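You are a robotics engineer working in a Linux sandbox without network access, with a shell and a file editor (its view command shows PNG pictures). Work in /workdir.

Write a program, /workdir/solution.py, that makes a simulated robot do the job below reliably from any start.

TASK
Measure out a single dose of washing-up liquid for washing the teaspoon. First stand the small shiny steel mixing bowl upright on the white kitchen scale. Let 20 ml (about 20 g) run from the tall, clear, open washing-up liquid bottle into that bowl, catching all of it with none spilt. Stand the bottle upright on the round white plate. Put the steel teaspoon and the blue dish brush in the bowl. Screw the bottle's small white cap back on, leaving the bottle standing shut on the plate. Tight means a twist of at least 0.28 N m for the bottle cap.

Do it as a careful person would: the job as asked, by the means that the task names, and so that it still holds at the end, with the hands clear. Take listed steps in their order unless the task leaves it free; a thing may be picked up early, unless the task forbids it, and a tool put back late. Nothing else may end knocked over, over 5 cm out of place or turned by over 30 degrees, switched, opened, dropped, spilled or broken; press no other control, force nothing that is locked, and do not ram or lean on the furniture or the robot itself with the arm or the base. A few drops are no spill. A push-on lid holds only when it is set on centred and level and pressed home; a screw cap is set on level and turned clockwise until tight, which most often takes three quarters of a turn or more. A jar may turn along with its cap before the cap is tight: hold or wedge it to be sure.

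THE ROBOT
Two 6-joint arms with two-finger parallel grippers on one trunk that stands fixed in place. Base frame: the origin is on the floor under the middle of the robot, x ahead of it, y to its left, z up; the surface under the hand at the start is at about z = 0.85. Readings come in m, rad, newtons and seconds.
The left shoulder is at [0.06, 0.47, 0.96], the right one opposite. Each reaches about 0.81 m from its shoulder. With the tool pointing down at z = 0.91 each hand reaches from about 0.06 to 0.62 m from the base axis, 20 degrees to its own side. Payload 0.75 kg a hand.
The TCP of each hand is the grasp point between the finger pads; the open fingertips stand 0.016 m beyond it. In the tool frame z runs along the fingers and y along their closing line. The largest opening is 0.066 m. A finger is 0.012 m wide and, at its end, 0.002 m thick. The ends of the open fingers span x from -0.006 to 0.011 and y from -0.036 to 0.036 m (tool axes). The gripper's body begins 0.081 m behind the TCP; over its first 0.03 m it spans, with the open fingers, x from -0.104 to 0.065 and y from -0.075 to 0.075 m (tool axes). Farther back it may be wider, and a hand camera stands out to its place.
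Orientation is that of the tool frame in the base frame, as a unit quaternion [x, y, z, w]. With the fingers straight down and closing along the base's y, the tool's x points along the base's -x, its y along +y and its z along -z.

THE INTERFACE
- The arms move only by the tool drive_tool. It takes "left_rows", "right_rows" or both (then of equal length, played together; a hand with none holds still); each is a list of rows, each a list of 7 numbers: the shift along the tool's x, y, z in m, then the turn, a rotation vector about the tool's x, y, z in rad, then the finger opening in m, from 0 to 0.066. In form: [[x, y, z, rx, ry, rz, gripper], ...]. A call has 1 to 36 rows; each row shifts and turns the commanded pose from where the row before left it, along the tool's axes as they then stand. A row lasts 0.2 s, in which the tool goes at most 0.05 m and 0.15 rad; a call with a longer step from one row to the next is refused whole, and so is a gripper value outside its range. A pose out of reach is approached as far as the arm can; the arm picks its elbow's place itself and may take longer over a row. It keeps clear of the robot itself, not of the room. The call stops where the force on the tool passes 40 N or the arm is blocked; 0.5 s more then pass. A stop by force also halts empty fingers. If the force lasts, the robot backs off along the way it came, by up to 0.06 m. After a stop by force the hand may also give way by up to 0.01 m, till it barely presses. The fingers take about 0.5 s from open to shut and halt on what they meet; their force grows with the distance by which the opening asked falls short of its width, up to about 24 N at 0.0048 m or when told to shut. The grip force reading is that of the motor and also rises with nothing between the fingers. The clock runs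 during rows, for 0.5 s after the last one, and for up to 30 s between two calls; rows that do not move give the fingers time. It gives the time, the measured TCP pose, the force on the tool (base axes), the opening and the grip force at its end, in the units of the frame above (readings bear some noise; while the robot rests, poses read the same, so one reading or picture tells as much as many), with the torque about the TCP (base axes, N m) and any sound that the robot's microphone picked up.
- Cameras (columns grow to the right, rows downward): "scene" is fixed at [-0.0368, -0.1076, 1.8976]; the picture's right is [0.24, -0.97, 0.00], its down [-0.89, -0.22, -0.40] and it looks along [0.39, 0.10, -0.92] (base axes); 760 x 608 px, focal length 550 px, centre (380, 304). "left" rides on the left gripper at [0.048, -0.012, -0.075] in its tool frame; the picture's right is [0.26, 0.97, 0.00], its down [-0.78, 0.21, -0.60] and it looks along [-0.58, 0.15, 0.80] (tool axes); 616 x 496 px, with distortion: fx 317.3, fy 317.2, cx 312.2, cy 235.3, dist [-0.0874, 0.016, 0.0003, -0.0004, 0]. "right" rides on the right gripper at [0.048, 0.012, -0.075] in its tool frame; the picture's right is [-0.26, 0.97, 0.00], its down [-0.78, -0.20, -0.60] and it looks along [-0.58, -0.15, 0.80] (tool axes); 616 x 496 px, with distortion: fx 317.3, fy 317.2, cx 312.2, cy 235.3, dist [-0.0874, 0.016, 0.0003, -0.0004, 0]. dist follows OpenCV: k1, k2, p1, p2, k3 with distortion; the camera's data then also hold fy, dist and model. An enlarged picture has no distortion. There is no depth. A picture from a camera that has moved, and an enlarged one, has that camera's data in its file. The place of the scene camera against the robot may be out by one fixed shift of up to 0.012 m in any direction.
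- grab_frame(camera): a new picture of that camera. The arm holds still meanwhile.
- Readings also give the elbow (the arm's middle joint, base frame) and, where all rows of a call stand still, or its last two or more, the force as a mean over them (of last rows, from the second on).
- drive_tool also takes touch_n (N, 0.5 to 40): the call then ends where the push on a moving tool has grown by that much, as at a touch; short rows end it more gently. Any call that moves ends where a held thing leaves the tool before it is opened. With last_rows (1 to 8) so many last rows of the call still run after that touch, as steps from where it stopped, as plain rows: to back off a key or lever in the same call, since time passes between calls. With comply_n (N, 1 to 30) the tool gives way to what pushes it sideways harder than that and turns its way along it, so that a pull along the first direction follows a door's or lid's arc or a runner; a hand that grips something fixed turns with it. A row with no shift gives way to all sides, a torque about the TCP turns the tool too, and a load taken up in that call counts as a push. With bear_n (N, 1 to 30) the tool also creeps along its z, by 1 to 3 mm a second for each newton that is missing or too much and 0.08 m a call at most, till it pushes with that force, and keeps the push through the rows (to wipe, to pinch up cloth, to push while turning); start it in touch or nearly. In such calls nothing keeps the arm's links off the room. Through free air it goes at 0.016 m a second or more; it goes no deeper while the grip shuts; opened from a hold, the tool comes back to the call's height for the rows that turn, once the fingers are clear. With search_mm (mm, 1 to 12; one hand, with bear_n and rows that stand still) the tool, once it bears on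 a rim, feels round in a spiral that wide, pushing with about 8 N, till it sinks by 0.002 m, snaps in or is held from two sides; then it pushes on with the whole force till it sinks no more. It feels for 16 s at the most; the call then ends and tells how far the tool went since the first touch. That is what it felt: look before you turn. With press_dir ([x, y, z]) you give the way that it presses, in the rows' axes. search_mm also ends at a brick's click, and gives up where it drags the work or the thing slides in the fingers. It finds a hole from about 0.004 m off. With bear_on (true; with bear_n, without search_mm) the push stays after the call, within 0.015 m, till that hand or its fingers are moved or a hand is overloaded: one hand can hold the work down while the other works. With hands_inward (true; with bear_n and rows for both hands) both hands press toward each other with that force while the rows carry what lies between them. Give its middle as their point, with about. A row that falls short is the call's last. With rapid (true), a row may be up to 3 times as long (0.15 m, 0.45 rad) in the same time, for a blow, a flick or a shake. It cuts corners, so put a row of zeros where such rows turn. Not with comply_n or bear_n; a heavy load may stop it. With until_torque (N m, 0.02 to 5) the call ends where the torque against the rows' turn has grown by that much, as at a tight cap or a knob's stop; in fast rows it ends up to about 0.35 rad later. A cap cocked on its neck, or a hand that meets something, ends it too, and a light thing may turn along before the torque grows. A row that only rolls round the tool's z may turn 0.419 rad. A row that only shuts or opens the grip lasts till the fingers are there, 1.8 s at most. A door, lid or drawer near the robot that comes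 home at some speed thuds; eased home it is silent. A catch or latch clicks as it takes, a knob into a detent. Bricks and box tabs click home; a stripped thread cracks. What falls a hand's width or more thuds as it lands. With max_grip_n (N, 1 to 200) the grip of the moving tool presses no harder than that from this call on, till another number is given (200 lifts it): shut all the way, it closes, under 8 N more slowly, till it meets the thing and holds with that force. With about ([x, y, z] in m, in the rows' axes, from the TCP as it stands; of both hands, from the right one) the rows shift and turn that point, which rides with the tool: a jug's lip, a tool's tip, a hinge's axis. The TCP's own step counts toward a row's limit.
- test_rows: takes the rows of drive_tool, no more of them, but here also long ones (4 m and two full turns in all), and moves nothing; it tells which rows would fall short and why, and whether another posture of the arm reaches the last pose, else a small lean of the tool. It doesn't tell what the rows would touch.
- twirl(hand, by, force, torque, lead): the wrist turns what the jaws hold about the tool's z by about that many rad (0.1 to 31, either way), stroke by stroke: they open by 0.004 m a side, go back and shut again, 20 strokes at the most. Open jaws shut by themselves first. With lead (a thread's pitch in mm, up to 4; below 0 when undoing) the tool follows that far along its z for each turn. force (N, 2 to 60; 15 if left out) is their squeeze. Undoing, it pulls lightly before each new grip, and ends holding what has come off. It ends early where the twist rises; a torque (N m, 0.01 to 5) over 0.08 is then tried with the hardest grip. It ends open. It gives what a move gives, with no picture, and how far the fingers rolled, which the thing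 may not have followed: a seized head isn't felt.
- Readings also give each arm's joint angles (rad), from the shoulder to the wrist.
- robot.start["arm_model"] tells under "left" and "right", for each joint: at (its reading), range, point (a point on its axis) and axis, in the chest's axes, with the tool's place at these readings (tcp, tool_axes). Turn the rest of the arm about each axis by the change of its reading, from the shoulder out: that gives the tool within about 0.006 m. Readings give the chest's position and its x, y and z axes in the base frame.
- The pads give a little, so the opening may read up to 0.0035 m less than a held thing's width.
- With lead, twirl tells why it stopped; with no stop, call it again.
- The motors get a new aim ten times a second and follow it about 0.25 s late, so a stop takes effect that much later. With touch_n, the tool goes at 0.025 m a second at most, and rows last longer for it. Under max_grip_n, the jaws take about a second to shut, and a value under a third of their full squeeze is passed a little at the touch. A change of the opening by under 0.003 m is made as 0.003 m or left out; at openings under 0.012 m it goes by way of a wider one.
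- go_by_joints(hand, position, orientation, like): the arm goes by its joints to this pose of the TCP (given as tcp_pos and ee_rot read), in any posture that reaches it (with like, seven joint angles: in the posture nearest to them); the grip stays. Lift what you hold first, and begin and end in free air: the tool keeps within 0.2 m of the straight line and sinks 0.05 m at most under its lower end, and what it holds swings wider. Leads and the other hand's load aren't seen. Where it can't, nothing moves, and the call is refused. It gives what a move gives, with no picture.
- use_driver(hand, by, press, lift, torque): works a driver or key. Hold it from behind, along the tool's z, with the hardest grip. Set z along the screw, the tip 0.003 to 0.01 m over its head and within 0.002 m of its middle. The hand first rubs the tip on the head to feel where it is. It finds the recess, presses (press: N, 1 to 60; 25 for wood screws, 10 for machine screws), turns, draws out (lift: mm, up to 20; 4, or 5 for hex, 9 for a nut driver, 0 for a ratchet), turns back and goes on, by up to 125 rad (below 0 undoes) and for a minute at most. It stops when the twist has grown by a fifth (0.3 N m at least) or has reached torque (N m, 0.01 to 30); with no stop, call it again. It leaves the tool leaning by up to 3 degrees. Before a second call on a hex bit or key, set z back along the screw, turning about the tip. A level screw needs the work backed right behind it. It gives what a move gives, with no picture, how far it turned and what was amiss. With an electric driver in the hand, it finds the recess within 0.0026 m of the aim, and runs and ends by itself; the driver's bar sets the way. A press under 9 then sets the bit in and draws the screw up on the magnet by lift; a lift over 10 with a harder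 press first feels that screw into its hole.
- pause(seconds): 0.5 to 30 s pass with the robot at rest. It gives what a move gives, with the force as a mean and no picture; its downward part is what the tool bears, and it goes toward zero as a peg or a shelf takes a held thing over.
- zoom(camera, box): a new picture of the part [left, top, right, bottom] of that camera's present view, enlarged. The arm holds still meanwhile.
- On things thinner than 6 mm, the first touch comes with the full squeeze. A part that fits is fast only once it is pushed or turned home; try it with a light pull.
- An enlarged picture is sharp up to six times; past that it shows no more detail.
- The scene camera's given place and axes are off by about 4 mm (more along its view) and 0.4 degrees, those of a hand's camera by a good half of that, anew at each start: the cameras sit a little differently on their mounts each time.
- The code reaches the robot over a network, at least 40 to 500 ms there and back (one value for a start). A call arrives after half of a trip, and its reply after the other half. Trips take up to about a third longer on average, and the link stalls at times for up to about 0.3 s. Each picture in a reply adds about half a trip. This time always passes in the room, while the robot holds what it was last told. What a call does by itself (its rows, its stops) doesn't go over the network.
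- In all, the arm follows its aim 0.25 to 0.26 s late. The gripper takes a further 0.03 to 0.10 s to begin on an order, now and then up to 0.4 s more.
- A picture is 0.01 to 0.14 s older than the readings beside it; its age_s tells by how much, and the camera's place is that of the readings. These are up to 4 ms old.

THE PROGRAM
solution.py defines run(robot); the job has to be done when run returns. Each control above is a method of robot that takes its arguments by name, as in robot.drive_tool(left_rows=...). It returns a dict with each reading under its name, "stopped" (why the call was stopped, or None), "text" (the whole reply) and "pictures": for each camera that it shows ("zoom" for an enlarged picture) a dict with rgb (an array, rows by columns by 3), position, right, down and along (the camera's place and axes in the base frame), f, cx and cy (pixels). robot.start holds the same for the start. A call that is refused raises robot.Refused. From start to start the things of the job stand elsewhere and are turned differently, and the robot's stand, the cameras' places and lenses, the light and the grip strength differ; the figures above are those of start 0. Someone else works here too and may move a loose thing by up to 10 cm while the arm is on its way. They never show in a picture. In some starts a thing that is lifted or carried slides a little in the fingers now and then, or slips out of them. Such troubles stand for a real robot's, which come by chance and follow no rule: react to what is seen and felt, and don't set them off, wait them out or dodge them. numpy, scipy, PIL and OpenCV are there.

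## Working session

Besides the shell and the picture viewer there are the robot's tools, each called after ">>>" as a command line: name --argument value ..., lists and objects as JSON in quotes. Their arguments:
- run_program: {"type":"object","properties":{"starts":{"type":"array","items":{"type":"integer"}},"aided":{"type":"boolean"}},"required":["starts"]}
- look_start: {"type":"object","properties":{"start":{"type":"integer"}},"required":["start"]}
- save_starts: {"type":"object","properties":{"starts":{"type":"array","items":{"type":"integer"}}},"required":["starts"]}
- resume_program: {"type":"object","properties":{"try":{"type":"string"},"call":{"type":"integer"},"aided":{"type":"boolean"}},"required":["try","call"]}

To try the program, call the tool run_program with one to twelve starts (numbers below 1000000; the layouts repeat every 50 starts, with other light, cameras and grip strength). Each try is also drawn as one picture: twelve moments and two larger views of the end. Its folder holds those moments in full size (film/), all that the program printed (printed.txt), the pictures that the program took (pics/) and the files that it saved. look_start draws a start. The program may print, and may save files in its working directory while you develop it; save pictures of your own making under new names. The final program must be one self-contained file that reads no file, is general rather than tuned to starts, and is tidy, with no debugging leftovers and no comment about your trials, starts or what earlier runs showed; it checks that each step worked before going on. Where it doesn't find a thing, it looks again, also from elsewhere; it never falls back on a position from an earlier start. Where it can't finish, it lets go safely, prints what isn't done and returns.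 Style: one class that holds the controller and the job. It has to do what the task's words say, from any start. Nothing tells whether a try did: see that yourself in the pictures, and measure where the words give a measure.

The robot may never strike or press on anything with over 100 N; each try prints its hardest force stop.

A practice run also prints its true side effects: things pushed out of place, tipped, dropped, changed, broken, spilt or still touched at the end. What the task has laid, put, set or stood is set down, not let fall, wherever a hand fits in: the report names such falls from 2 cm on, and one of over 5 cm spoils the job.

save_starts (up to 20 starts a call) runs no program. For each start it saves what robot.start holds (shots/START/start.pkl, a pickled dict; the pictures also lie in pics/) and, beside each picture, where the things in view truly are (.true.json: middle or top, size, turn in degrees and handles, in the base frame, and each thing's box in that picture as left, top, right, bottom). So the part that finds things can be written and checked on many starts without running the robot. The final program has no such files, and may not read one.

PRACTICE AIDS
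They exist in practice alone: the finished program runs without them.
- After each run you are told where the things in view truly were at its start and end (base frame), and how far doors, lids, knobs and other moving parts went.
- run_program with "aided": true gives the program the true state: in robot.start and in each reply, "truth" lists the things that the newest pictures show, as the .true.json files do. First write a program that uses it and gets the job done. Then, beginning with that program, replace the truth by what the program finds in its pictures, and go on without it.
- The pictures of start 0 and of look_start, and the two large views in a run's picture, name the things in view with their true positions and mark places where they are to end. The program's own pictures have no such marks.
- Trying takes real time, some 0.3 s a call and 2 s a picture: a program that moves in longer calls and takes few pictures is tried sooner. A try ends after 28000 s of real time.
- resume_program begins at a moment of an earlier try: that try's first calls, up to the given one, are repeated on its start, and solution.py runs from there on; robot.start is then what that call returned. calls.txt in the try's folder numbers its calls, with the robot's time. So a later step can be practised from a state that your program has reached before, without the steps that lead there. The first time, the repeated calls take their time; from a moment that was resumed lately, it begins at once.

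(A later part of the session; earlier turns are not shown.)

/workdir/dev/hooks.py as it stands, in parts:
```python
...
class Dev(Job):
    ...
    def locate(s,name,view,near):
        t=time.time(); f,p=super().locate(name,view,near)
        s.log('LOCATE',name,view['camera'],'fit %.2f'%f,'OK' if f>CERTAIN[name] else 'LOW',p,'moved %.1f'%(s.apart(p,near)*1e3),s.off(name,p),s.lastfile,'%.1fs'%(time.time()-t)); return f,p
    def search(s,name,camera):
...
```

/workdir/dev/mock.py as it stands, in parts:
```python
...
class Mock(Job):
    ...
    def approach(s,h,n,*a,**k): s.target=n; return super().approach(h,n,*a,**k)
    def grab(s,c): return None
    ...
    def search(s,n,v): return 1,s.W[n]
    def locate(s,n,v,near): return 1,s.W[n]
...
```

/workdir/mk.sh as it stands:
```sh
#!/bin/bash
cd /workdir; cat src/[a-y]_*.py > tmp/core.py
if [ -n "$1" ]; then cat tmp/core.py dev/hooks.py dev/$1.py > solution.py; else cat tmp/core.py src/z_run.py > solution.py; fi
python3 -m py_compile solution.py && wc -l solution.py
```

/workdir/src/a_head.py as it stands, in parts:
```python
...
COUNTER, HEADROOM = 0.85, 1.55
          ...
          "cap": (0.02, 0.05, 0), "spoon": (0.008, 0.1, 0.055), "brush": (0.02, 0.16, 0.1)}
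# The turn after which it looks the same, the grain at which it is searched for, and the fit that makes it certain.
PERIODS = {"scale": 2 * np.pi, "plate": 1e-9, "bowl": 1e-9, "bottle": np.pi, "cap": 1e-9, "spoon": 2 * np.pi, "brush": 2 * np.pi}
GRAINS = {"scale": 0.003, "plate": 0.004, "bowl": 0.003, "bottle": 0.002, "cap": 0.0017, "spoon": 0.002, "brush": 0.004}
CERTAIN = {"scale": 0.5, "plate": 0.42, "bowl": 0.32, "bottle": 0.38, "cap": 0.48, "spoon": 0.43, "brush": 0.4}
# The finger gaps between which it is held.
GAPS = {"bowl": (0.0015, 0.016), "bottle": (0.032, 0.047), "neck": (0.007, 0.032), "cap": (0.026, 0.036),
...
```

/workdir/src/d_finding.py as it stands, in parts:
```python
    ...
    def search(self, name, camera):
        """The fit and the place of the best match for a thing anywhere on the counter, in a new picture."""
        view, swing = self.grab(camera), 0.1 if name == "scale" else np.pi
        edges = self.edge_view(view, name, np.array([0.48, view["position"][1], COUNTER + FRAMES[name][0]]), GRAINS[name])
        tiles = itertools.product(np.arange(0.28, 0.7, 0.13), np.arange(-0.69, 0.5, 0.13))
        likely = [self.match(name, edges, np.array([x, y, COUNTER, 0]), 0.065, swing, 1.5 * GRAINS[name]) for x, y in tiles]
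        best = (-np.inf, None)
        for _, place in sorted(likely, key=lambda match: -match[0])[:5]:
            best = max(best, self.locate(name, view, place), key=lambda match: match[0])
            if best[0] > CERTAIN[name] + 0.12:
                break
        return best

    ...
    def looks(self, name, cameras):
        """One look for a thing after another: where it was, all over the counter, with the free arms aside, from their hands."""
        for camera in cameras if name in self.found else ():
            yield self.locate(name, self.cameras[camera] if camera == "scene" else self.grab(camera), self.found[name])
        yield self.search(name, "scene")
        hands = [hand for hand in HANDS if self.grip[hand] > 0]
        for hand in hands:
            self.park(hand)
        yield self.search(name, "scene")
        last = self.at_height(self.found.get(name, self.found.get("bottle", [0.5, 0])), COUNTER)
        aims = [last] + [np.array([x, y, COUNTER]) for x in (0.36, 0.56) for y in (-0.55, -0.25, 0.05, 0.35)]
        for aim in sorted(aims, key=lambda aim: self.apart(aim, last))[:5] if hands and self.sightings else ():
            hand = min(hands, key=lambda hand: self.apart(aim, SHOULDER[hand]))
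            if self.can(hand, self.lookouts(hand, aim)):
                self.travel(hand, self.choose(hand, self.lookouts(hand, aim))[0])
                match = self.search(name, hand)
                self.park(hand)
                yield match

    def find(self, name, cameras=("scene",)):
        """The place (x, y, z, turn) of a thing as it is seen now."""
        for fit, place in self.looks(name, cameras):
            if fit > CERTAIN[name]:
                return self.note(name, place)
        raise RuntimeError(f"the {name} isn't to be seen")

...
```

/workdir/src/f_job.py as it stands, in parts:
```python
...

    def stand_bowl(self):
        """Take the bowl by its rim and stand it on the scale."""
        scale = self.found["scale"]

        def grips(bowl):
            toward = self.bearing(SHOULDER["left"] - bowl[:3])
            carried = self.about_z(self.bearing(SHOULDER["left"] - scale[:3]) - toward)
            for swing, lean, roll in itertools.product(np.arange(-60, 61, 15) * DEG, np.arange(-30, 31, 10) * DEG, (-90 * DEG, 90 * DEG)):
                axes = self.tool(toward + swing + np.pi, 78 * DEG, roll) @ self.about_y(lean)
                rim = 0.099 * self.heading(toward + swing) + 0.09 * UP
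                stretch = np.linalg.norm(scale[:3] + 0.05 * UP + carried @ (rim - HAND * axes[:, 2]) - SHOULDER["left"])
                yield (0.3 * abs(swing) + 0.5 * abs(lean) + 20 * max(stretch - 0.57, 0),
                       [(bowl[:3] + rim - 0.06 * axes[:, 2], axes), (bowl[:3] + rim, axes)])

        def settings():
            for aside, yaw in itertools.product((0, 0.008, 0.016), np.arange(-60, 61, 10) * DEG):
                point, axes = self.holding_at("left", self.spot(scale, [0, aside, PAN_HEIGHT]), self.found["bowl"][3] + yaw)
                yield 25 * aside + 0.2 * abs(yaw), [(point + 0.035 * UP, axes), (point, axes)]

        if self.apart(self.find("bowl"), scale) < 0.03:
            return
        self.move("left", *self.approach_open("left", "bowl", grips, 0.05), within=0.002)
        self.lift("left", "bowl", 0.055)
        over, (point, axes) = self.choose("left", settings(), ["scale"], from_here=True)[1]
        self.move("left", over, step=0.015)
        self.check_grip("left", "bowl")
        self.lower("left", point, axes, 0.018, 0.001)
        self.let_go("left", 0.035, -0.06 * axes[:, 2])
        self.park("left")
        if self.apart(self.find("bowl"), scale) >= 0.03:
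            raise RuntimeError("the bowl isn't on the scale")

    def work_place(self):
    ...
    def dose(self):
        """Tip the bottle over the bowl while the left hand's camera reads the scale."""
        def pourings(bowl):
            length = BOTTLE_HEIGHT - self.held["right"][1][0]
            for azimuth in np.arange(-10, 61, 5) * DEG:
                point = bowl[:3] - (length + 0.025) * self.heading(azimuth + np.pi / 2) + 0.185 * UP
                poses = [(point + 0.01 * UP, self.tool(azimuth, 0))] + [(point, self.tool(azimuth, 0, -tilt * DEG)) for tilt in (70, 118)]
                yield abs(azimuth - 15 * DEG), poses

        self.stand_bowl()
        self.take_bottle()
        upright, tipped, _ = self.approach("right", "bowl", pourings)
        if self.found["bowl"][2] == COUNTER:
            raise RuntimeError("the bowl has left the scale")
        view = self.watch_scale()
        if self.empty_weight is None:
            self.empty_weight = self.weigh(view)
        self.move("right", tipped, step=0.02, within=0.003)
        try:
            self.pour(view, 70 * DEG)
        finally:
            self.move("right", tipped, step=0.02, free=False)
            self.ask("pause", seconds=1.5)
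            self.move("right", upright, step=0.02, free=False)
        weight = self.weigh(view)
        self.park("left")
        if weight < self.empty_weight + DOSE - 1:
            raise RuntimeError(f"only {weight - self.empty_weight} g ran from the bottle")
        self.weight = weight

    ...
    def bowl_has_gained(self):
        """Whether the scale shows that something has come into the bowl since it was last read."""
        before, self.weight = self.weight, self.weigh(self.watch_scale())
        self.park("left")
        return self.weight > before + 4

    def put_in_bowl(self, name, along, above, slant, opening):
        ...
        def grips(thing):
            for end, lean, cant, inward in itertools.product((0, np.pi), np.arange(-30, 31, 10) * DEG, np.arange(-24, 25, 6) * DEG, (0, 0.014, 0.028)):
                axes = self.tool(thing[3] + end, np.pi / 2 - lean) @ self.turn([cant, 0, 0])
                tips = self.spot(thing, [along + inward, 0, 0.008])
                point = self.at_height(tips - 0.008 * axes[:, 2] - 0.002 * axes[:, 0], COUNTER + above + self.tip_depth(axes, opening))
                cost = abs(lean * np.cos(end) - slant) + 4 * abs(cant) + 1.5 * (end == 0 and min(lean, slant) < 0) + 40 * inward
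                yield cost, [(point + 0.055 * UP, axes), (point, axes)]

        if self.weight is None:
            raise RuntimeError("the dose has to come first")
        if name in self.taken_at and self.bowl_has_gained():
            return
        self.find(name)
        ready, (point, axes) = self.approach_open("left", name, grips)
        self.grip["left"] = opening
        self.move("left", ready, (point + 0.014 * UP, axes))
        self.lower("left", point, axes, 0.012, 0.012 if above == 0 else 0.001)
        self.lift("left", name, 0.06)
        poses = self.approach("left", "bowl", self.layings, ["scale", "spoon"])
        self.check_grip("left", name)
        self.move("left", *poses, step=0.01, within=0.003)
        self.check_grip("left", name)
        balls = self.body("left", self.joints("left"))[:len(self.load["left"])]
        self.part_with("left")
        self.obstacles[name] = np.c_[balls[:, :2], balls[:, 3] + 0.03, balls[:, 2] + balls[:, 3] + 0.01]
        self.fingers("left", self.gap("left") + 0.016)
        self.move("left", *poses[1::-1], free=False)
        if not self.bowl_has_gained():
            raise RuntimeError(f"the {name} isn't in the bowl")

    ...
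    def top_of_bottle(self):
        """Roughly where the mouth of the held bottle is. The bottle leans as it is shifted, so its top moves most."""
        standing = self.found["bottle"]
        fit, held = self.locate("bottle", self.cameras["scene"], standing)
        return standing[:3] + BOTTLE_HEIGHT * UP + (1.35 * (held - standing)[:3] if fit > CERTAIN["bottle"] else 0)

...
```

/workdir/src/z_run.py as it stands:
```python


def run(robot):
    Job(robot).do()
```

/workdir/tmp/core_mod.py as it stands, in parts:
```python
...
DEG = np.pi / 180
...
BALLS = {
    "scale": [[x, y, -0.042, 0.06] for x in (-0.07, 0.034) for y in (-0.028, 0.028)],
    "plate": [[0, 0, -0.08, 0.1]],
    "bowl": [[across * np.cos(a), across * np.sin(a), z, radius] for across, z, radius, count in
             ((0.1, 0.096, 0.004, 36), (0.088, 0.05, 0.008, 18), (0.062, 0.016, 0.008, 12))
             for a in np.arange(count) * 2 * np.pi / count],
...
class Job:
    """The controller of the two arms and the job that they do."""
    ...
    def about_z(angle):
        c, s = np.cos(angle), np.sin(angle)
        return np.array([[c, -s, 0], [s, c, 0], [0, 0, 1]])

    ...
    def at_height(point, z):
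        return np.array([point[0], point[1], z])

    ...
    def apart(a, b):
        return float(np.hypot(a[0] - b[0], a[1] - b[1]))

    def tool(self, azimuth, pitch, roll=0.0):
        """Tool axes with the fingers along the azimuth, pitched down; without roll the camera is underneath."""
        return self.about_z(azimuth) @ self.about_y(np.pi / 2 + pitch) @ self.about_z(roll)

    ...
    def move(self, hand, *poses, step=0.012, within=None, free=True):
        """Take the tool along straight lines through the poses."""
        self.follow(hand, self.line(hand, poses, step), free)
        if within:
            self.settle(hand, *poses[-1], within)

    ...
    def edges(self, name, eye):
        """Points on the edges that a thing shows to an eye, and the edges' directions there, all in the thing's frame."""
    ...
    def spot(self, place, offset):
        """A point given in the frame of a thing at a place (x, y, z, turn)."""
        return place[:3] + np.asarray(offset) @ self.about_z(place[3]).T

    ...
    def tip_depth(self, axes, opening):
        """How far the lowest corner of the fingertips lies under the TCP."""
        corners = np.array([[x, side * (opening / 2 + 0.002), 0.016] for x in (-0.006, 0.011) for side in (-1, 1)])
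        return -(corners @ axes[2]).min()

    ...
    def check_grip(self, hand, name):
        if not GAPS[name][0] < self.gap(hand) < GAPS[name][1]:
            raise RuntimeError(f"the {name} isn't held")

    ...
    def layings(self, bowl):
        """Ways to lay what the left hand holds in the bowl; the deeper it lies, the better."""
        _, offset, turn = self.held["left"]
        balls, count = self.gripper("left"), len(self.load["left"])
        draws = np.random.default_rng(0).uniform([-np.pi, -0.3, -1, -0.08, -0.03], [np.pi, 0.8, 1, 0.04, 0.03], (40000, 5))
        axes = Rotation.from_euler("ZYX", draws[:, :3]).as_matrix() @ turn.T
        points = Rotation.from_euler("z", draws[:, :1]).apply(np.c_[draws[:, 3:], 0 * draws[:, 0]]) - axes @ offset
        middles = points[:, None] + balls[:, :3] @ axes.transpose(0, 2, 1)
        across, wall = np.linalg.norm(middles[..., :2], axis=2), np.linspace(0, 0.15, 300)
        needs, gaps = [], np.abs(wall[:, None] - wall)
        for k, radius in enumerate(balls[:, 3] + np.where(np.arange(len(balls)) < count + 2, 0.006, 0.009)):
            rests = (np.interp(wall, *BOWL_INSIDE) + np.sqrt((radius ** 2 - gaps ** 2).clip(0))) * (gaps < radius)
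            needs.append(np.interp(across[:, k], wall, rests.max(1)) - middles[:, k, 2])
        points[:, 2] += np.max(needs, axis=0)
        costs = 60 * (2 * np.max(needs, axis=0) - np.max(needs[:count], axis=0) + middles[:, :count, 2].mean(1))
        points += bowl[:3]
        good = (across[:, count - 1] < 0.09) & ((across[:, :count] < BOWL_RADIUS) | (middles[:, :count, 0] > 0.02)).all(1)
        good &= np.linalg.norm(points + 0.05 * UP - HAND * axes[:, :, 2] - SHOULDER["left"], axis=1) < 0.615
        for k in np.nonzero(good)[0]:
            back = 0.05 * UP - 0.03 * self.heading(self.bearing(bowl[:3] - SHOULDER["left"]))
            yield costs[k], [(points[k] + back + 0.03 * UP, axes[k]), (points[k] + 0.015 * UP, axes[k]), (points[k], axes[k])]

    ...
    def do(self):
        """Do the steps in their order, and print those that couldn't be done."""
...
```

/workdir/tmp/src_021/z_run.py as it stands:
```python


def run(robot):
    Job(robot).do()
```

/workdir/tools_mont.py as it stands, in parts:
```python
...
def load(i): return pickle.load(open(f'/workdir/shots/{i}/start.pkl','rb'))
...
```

```bash
cd /workdir && cat > tmp/e2.py <<'EOF'
from tmp.ed import *
sub('a_head.py','''# The turn after which it looks the same, the grain at which it is searched for, and the fit that makes it certain.''',
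'''# The turn after which it looks the same, the grain at which it is searched for, and the fit that makes it certain in a search.''')
sub('a_head.py','''{"scale": 0.5, "plate": 0.42, "bowl": 0.32, "bottle": 0.38, "cap": 0.48, "spoon": 0.43, "brush": 0.4}''',
'''{"scale": 0.54, "plate": 0.48, "bowl": 0.42, "bottle": 0.45, "cap": 0.53, "spoon": 0.49, "brush": 0.5}''')
sub('d_finding.py','''        tiles = itertools.product(np.arange(0.28''','''        edges["edges"][..., 2] = 1
        tiles = itertools.product(np.arange(0.28''')
sub('d_finding.py','''if best[0] > CERTAIN[name] + 0.12:''','''if best[0] > CERTAIN[name] + 0.08:''')
sub('d_finding.py','''            yield self.locate(name, self.cameras[camera] if camera == "scene" else self.grab(camera), self.found[name])
''','''            fit, place = self.locate(name, self.cameras[camera] if camera == "scene" else self.grab(camera), self.found[name])
            yield fit + EXPECTED, place
''')
sub('a_head.py','''# The finger gaps between''','''# So much less is enough where it was last seen.
EXPECTED = 0.09
# The finger gaps between''')
sub('f_job.py','if fit > CERTAIN["bottle"] else 0','if fit + EXPECTED > CERTAIN["bottle"] else 0')
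sub('f_job.py','1.5 * (end == 0 and min(lean, slant) < 0)','1.5 * (end == 0)')
sub('f_job.py','''        self.move("left", *poses, step=0.01, within=0.003)
        self.check_grip("left", name)
''','''        self.move("left", *poses[:2], step=0.01, within=0.003)
        self.move("left", poses[2], step=0.005, free=False)
        self.check_grip("left", name)
''')
sub('f_job.py','''        """Take the bowl by its rim and stand it on the scale."""
        scale = self.found["scale"]

''','''        """Take the bowl by its rim and stand it on the scale, unless it stands there."""
''')
sub('f_job.py','''        if self.apart(self.find("bowl"), scale) < 0.03:
            return
''','''        if self.bowl_on_scale():
            return
        scale = self.find("scale")
''')
sub('f_job.py','''        if self.apart(self.find("bowl"), scale) >= 0.03:
            raise RuntimeError("the bowl isn't on the scale")
''','''        if not self.bowl_on_scale():
            raise RuntimeError("the bowl isn't on the scale")

    def approach_bowl(self, hand, plans, touch=()):
        poses = self.approach(hand, "bowl", plans, touch)
        if self.found["bowl"][2] == COUNTER:
            raise RuntimeError("the bowl has left the scale")
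        return poses
''')
sub('f_job.py','''    def stand_bowl(self):''','''    def bowl_on_scale(self):
        return self.apart(self.find("bowl"), self.found["scale"]) < 0.035

    def stand_bowl(self):''')
sub('f_job.py','''        upright, tipped, _ = self.approach("right", "bowl", pourings)
        if self.found["bowl"][2] == COUNTER:
            raise RuntimeError("the bowl has left the scale")
''','''        upright, tipped, _ = self.approach_bowl("right", pourings)
''')
sub('f_job.py','''self.approach("left", "bowl", self.layings, ["scale", "spoon"])''','''self.approach_bowl("left", self.layings, ["scale", "spoon"])''')
sub('f_job.py','''        if name in self.taken_at and self.bowl_has_gained():
            return
''','''        if name in self.taken_at:
            self.stand_bowl()
            if self.bowl_has_gained():
                return
''')
EOF
./py tmp/e2.py && sed -i "s/'OK' if f>CERTAIN\[name\] else 'LOW'/'OK' if f>CERTAIN[name] else 'ok' if f+EXPECTED>CERTAIN[name] else 'LOW'/" dev/hooks.py && timeout 560 ./py dev/mock.py 2>&1 | cut -c1-220
```

```text
 0   3s rows 1372 TURN spoon+3mm z42 r18 brush+1mm z82 r19 | 
 1   5s rows 1489 DRAG19 spoon(c1.7 r19 0s) spoon+13mm z56 r11 brush+6mm z86 r13 SLIDE19 | shut_bott 0.64
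 2   3s rows 1496 DRAG4 spoon+3mm z42 r20 brush+0mm z80 r22 SLIDE4 | shut_bott 0.70
 3   5s rows 1525 DRAG10 spoon(c1.0 r19 0s) spoon+3mm z38 r11 brush+0mm z81 r24 SLIDE10 | put_spoon 0.65
 4   5s rows 1547 DRAG10 spoon+1mm z35 r17 brush+0mm z80 r22 SLIDE10 | shut_bott 0.71
 5   8s rows 1478 DRAG3 spoon+7mm z44 r19 brush+0mm z81 r22 SLIDE3 (route approach 4s 44 rows) | 
 6   4s rows 1473 DRAG2 TURN spoon+3mm z38 r21 brush+1mm z82 r22 | shut_bott 0.70
 7   5s rows 1535 DRAG10 spoon+7mm z45 r11 brush+0mm z81 r21 SLIDE10 | shut_bott 0.66
 8   3s rows 1307 spoon+1mm z35 r17 brush+0mm z80 r22 | 
 9   4s rows 1281 spoon+5mm z42 r27 brush+1mm z82 r19 | 
10   8s rows 1597 DRAG9 spoon+15mm z57 r16 brush+4mm z84 r12 SLIDE3 SLIDE10 (route approach 4s 44 rows) | 
11   4s rows 1466 DRAG9 spoon(c1.9 r18 0s) spoon+6mm z44 r9 brush+2mm z82 r21 SLIDE9 | put_spoon 0.74 shut_bott 0.65
12   4s rows 1384 DRAG2 spoon+3mm z42 r19 brush+2mm z82 r20 | 
13   6s rows 1529 DRAG19 spoon(c0.9 r14 0s) spoon+2mm z57 r8 brush+0mm z81 r18 SLIDE19 | put_spoon 0.62 put_brush 0.63 shut_bott 0.65
14   6s rows 1577 DRAG8 TURN spoon+5mm z42 r27 brush+0mm z81 r18 SLIDE8 | 
15   6s rows 1528 DRAG7 spoon+0mm z40 r14 brush+0mm z81 r19 SLIDE7 | put_spoon 0.75
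16   6s rows 1569 DRAG7 spoon+8mm z59 r13 brush+5mm z86 r10 SLIDE8 SLIDE13 | shut_bott 0.62
17   8s rows 1515 DRAG6 spoon+11mm z55 r20 brush+3mm z84 r17 SLIDE6 (route approach 3s 40 rows) | 
18   6s rows 1557 DRAG21 cap(c1.0 r18 0s) spoon(c2.2 r12 0s) spoon+25mm z86 r19 brush+4mm z84 r12 SLIDE21 | 
19   5s rows 1635 DRAG8 TURN spoon+0mm z40 r14 brush+0mm z81 r19 SLIDE8 | put_spoon 0.75
20   3s rows 1406 TURN spoon+4mm z42 r20 brush+0mm z80 r22 | 
21   5s rows 1580 DRAG3 TURN spoon+5mm z42 r15 brush+0mm z81 r24 SLIDE3 | 
22   6s rows 1496 DRAG5 spoon+7mm z52 r17 brush+1mm z82 r17 SLIDE5 | shut_bott 0.67
23   3s rows 1386 DRAG2 spoon+3mm z42 r20 brush+0mm z80 r22 | shut_bott 0.71
24   6s rows 1588 DRAG4 TURN spoon+5mm z46 r17 brush+1mm z82 r17 SLIDE4 | put_spoon 0.63
25   6s rows 1604 DRAG18 spoon+20mm z62 r18 brush+7mm z88 r13 SLIDE2 SLIDE19 | 
26   6s rows 1589 DRAG9 TURN spoon+7mm z52 r17 brush+1mm z82 r17 SLIDE9 | put_spoon 0.73 shut_bott 0.64
27   5s rows 1556 DRAG15 spoon+3mm z43 r9 brush+0mm z81 r22 SLIDE15 | shut_bott 0.68
28   4s rows 1353 TURN bottle(c1.1 r12 0s) spoon+1mm z40 r17 brush+1mm z82 r18 | shut_bott 0.71
29   8s rows 1497 DRAG4 spoon(c1.0 r24 0s) spoon+4mm z39 r11 brush+0mm z81 r22 SLIDE4 (route approach 4s 44 rows) | put_spoon 0.73
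30   4s rows 1457 DRAG4 spoon(c1.0 r20 0s) spoon+1mm z36 r16 brush+0mm z81 r22 SLIDE4 | put_spoon 0.75 shut_bott 0.69
31   4s rows 1455 DRAG5 spoon+5mm z42 r20 brush+2mm z82 r20 SLIDE5 | shut_bott 0.71
32   4s rows 1322 spoon+2mm z40 r17 brush+0mm z80 r22 | dose 0.44
33   4s rows 1309 spoon+3mm z38 r27 brush+0mm z80 r22 | 
34   6s rows 1503 DRAG8 spoon+13mm z59 r13 brush+5mm z86 r10 SLIDE8 | shut_bott 0.62
35   5s rows 1495 DRAG3 spoon(c1.0 r24 0s) spoon+1mm z36 r16 brush+0mm z81 r22 SLIDE3 | 
36   7s rows 1500 DRAG7 spoon(c1.9 r18 0s) spoon+2mm z38 r13 brush+0mm z81 r24 SLIDE7 (route approach 3s 44 rows) | 
37   5s rows 1553 DRAG11 spoon+11mm z46 r18 brush+2mm z82 r20 SLIDE11 | 
38   6s rows 1490 DRAG7 spoon+8mm z48 r13 brush+0mm z81 r20 SLIDE7 | 
39   6s rows 1498 DRAG7 spoon+7mm z52 r17 brush+1mm z82 r17 SLIDE7 | shut_bott 0.63
```

```bash
cd /workdir && cat > tmp/sp4.py <<'EOF'
from dev.mock import *
class M(Mock):
    def choose(s,h,options,touch=(),*a,**k):
        options=list(options); q,poses=Job.choose(s,h,options,touch,*a,**k)
        if s.stepname=='put_spoon_in' and s.target=='spoon' and h=='left' and len(options)==378:
            import itertools
            keys=list(itertools.product((0,180),range(-30,31,10),range(-24,25,6),(0,14,28)))
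            k0=next(k for k,(c,p) in enumerate(options) if p is poses); print('chosen',keys[k0],round(options[k0][0],2),'spoon',s.found['spoon'],'bowl',s.found['bowl'])
            ok=[(round(c,2),keys[k]) for k,(c,p) in enumerate(options) if s.can2(h,[(c,p)],touch)]
            print(sorted(ok)[:6]); print('end pi',sorted(o for o in ok if o[1][0])[:6])
        return super().choose(h,options,touch,*a,**k)
    def can2(s,h,o,t):
        try: return bool(Job.choose(s,h,o,t))
        except RuntimeError: return False
for i in map(int,sys.argv[1:]):
    s=M(i); s.do(); print(i,s.rep)
EOF
ONLY="stand_bowl put_spoon_in" ./py tmp/sp4.py 18 1 11 36 13 | cut -c1-250
```

```text
chosen (180, 30, 0, 14) 1.61 spoon [ 0.347  -0.107   0.85    2.3387] bowl [0.568 0.02  0.868 0.   ]
[(np.float64(1.05), (180, 30, 0, 0)), (np.float64(1.47), (180, 30, 6, 0)), (np.float64(1.61), (180, 30, 0, 14)), (np.float64(1.88), (180, 30, 12, 0)), (np.float64(2.03), (180, 30, -6, 14)), (np.float64(2.03), (180, 30, 6, 14))]
end pi [(np.float64(1.05), (180, 30, 0, 0)), (np.float64(1.47), (180, 30, 6, 0)), (np.float64(1.61), (180, 30, 0, 14)), (np.float64(1.88), (180, 30, 12, 0)), (np.float64(2.03), (180, 30, -6, 14)), (np.float64(2.03), (180, 30, 6, 14))]
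18 ['choose(c1.6 r24 0s)', 'choose(c1.1 r11 0s)', 'FAIL in put_spoon_in: RuntimeError("the spoon isn\'t in the bowl") @put_spoon_in>put_in_bowl']
chosen (180, 20, -12, 0) 1.71 spoon [ 0.386  -0.039   0.85    0.8378] bowl [0.618 0.07  0.868 0.   ]
[(np.float64(1.29), (180, 20, -6, 0)), (np.float64(1.36), (180, 0, -12, 0)), (np.float64(1.43), (180, -20, -18, 0)), (np.float64(1.47), (180, 30, -6, 0)), (np.float64(1.54), (180, 10, -12, 0)), (np.float64(1.61), (180, -10, -18, 0))]
end pi [(np.float64(1.29), (180, 20, -6, 0)), (np.float64(1.36), (180, 0, -12, 0)), (np.float64(1.43), (180, -20, -18, 0)), (np.float64(1.47), (180, 30, -6, 0)), (np.float64(1.54), (180, 10, -12, 0)), (np.float64(1.61), (180, -10, -18, 0))]
1 ['choose(c1.7 r19 0s)', 'FAIL in put_spoon_in: RuntimeError("the spoon isn\'t in the bowl") @put_spoon_in>put_in_bowl']
chosen (180, 30, -12, 0) 1.88 spoon [ 0.424  -0.035   0.85    0.9948] bowl [ 0.618  0.086  0.868 -0.   ]
[(np.float64(1.47), (180, 30, -6, 0)), (np.float64(1.71), (180, 20, -12, 0)), (np.float64(1.78), (180, 0, -18, 0)), (np.float64(1.88), (180, 30, -12, 0)), (np.float64(1.95), (180, 10, -18, 0)), (np.float64(2.02), (180, -10, -24, 0))]
end pi [(np.float64(1.47), (180, 30, -6, 0)), (np.float64(1.71), (180, 20, -12, 0)), (np.float64(1.78), (180, 0, -18, 0)), (np.float64(1.88), (180, 30, -12, 0)), (np.float64(1.95), (180, 10, -18, 0)), (np.float64(2.02), (180, -10, -24, 0))]
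11 ['choose(c1.9 r18 0s)', 'FAIL in put_spoon_in: RuntimeError("the spoon isn\'t in the bowl") @put_spoon_in>put_in_bowl']
chosen (180, 30, -12, 0) 1.88 spoon [ 0.338  -0.074   0.85    0.6283] bowl [ 0.568  0.07   0.868 -0.   ]
[(np.float64(1.26), (180, -30, -18, 0)), (np.float64(1.36), (180, 0, -12, 0)), (np.float64(1.43), (180, -20, -18, 0)), (np.float64(1.47), (180, 30, -6, 0)), (np.float64(1.54), (180, 10, -12, 0)), (np.float64(1.61), (180, -10, -18, 0))]
end pi [(np.float64(1.26), (180, -30, -18, 0)), (np.float64(1.36), (180, 0, -12, 0)), (np.float64(1.43), (180, -20, -18, 0)), (np.float64(1.47), (180, 30, -6, 0)), (np.float64(1.54), (180, 10, -12, 0)), (np.float64(1.61), (180, -10, -18, 0))]
36 ['choose(c1.9 r18 0s)', 'FAIL in put_spoon_in: RuntimeError("the spoon isn\'t in the bowl") @put_spoon_in>put_in_bowl']
chosen (180, 0, 6, 0) 0.94 spoon [ 0.39   -0.018   0.85   -2.3736] bowl [0.618 0.07  0.868 0.   ]
[(np.float64(0.77), (180, -10, 6, 0)), (np.float64(0.91), (180, -10, 0, 14)), (np.float64(0.94), (180, 0, 6, 0)), (np.float64(1.01), (180, -20, 12, 0)), (np.float64(1.12), (180, 10, 6, 0)), (np.float64(1.15), (180, -20, 6, 14))]
end pi [(np.float64(0.77), (180, -10, 6, 0)), (np.float64(0.91), (180, -10, 0, 14)), (np.float64(0.94), (180, 0, 6, 0)), (np.float64(1.01), (180, -20, 12, 0)), (np.float64(1.12), (180, 10, 6, 0)), (np.float64(1.15), (180, -20, 6, 14))]
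13 ['choose(c0.9 r14 0s)', 'FAIL in put_spoon_in: RuntimeError("the spoon isn\'t in the bowl") @put_spoon_in>put_in_bowl']
```

```bash
cd /workdir && cat tmp/sp3.py
```

```text
from dev.mock import *
import dev.mock as M, copy, inspect, core_mod, textwrap
M.ONLY[:]='stand_bowl prepare dose stand_bottle'.split()
src=textwrap.dedent(inspect.getsource(Job.layings))
def variant(*subs):
    t=src
    for a,b in subs: assert a in t,a; t=t.replace(a,b)
    g=dict(vars(core_mod)); exec(t,g); return g['layings']
V={'base':variant(),'many':variant(('40000','300000')),'m4':variant(('0.006, 0.009','0.004, 0.007'))}
def go(a):
    i,lab=a
    s=Mock(i); s.do(); out=[]
    thing=s.found['spoon']; balls=np.array(BALLS['spoon']); along=-0.04
    for end,slant in [(0,k) for k in(20,30,40,50)]+[(np.pi,k) for k in(-20,0,20,40)]:
            t=copy.copy(s); t.held={}; t.load=dict(s.load); t.grip=dict(s.grip); t.obstacles=dict(s.obstacles); del t.obstacles['spoon']
            axes=s.tool(thing[3]+end,np.pi/2-slant*DEG*np.cos(end)); tips=s.spot(thing,[along,0,0.008])
            point=s.at_height(tips-0.008*axes[:,2]-0.002*axes[:,0],COUNTER+s.tip_depth(axes,0.024))
            t.held['left']='spoon',axes.T@(thing[:3]-point),axes.T@s.about_z(thing[3]); t.load['left']=np.c_[(s.spot(thing,balls[:,:3])-point)@axes,balls[:,3]]; t.grip['left']=0
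            try:
                q,poses=Job.choose(t,'left',V[lab](t,s.found['bowl']),['bowl','scale','counter']); p,R=poses[-1]
                z=1e3*((p+t.load['left'][:,:3]@R.T)[:,2]-.868)
                out.append('%d(%d,%d)q%.2f'%(z.mean(),z[0],z[-1],Job.trace(t,'left',poses,q)[-1][2]))
            except RuntimeError: out.append('--')
    return '%d %s %s '%(i,lab,s.found['bowl'][:2])+' '.join(out)
from multiprocessing import Pool
with Pool(2) as p:
    for r in p.imap(go,[(i,l) for i in(1,10) for l in V]): print(r)
```

```bash
cd /workdir && cat > tmp/sp5.py <<'EOF'
from dev.mock import *
import dev.mock as M, copy, inspect, core_mod, textwrap
M.ONLY[:]='stand_bowl prepare dose stand_bottle'.split()
src=textwrap.dedent(inspect.getsource(Job.layings))
def variant(*subs):
    t=src
    for a,b in subs: assert a in t,a; t=t.replace(a,b)
    g=dict(vars(core_mod)); exec(t,g); return g['layings']
V={'base':variant(),'wide':variant(('-0.3, -1,','-0.8, -1.4,'),('0.8, 1, 0.04','0.8, 1.4, 0.04'),('40000','80000'))}
def go(a):
    i,lab,along=a
    s=Mock(i); s.do(); out=[]
    thing=s.found['spoon']; balls=np.array(BALLS['spoon'])
    for end,slant in [(0,k) for k in(-30,0,30)]+[(np.pi,k) for k in(-30,-15,0,30)]:
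            t=copy.copy(s); t.held={}; t.load=dict(s.load); t.grip=dict(s.grip); t.obstacles=dict(s.obstacles); del t.obstacles['spoon']
            axes=s.tool(thing[3]+end,np.pi/2-slant*DEG*np.cos(end)); tips=s.spot(thing,[along,0,0.008])
            point=s.at_height(tips-0.008*axes[:,2]-0.002*axes[:,0],COUNTER+s.tip_depth(axes,0.024))
            t.held['left']='spoon',axes.T@(thing[:3]-point),axes.T@s.about_z(thing[3]); t.load['left']=np.c_[(s.spot(thing,balls[:,:3])-point)@axes,balls[:,3]]; t.grip['left']=0
            try:
                q,poses=Job.choose(t,'left',V[lab](t,s.found['bowl']),['bowl','scale','counter']); p,R=poses[-1]
                z=1e3*((p+t.load['left'][:,:3]@R.T)[:,2]-.868)
                out.append('%d(%d,%d)'%(z.mean(),z[0],z[-1]))
            except RuntimeError: out.append('--')
    return '%d %s %.3f '%(i,lab,along)+' '.join(out)
from multiprocessing import Pool
with Pool(2) as p:
    for r in p.imap(go,[(i,l,a) for i in(18,10) for l in V for a in(-0.04,-0.02,0.004)]): print(r)
EOF
./py tmp/sp5.py
```

```text
18 base -0.040 89(131,44) 73(94,49) 57(98,13) 37(51,20) 59(102,13) 58(100,13) 57(98,13)
18 base -0.020 87(77,92) 74(94,49) 67(109,21) 81(118,40) 67(109,21) 76(102,46) 67(109,21)
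18 base 0.004 78(66,86) 67(45,86) 67(69,61) 61(49,69) 70(77,57) 75(99,47) 63(72,50)
18 wide -0.040 82(69,90) 75(99,47) 59(103,13) 40(57,18) 60(104,13) 57(85,25) 59(103,13)
18 wide -0.020 79(72,82) 65(41,84) 59(61,52) 80(116,41) 67(109,22) 66(88,41) 65(107,20)
18 wide 0.004 68(18,114) 68(40,91) 71(71,68) 62(49,69) 63(25,97) 80(111,46) 79(118,37)
10 base -0.040 89(131,44) 73(94,49) 57(98,13) 37(51,20) 59(102,13) 58(100,13) 57(98,13)
10 base -0.020 87(77,92) 74(94,49) 67(109,21) 81(118,40) 67(109,21) 76(102,46) 67(109,21)
10 base 0.004 78(66,86) 67(45,86) 67(69,61) 61(49,69) 70(77,57) 75(99,47) 63(72,50)
10 wide -0.040 82(69,90) 75(99,47) 59(103,13) 40(57,18) 60(104,13) 57(85,25) 59(103,13)
10 wide -0.020 79(72,82) 65(41,84) 59(61,52) 80(116,41) 67(109,22) 66(88,41) 65(107,20)
10 wide 0.004 68(18,114) 68(40,91) 71(71,68) 62(49,69) 63(25,97) 80(111,46) 79(118,37)
```

```bash
cd /workdir && ./py -c "
from tmp.ed import *
sub('f_job.py','+ 40 * inward','+ 90 * inward')" && timeout 560 ./py dev/mock.py 2>&1 | grep -o -E "^ ?[0-9]+ |spoon\(c[^)]*\)|brush\(c[^)]*\)|spoon\+[0-9]+mm z[0-9]+|put_[a-z]+ [0-9.]+|FAIL.*" | tr '\n' ' ' | sed 's/spoon+[0-9]*mm //g' | fold -w 220
```

```text
 0  z42  1  spoon(c1.7 r19 0s) z56  2  z42  3  spoon(c1.0 r19 0s) z38 put_spoon 0.65  4  z35  5  z44  6  z38  7  z45  8  z35  9  z42 10  z57 11  spoon(c1.9 r18 0s) z44 put_spoon 0.74 12  z42 13  spoon(c0.9 r14 0s) z57 pu
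t_spoon 0.62 put_brush 0.63 14  z42 15  z40 put_spoon 0.75 16  z59 17  z55 18  spoon(c2.7 r3 0s) z74 put_spoon 0.69 19  z40 put_spoon 0.75 20  z42 21  z42 22  z52 23  z42 24  z46 put_spoon 0.63 25  z62 26  z52 put_spoon 
0.73 27  z43 28  z40 29  spoon(c1.0 r24 0s) z39 put_spoon 0.73 30  spoon(c1.0 r20 0s) z36 put_spoon 0.75 31  z42 32  z40 33  z38 34  z59 35  spoon(c1.0 r24 0s) z36 36  spoon(c1.9 r18 0s) z38 37  z46 38  z48 39  z52 
```

```bash
cd /workdir && ./mk.sh x8 && rm -rf tmp/src_022 && cp -r src tmp/src_022
```

```text
1710 solution.py
```

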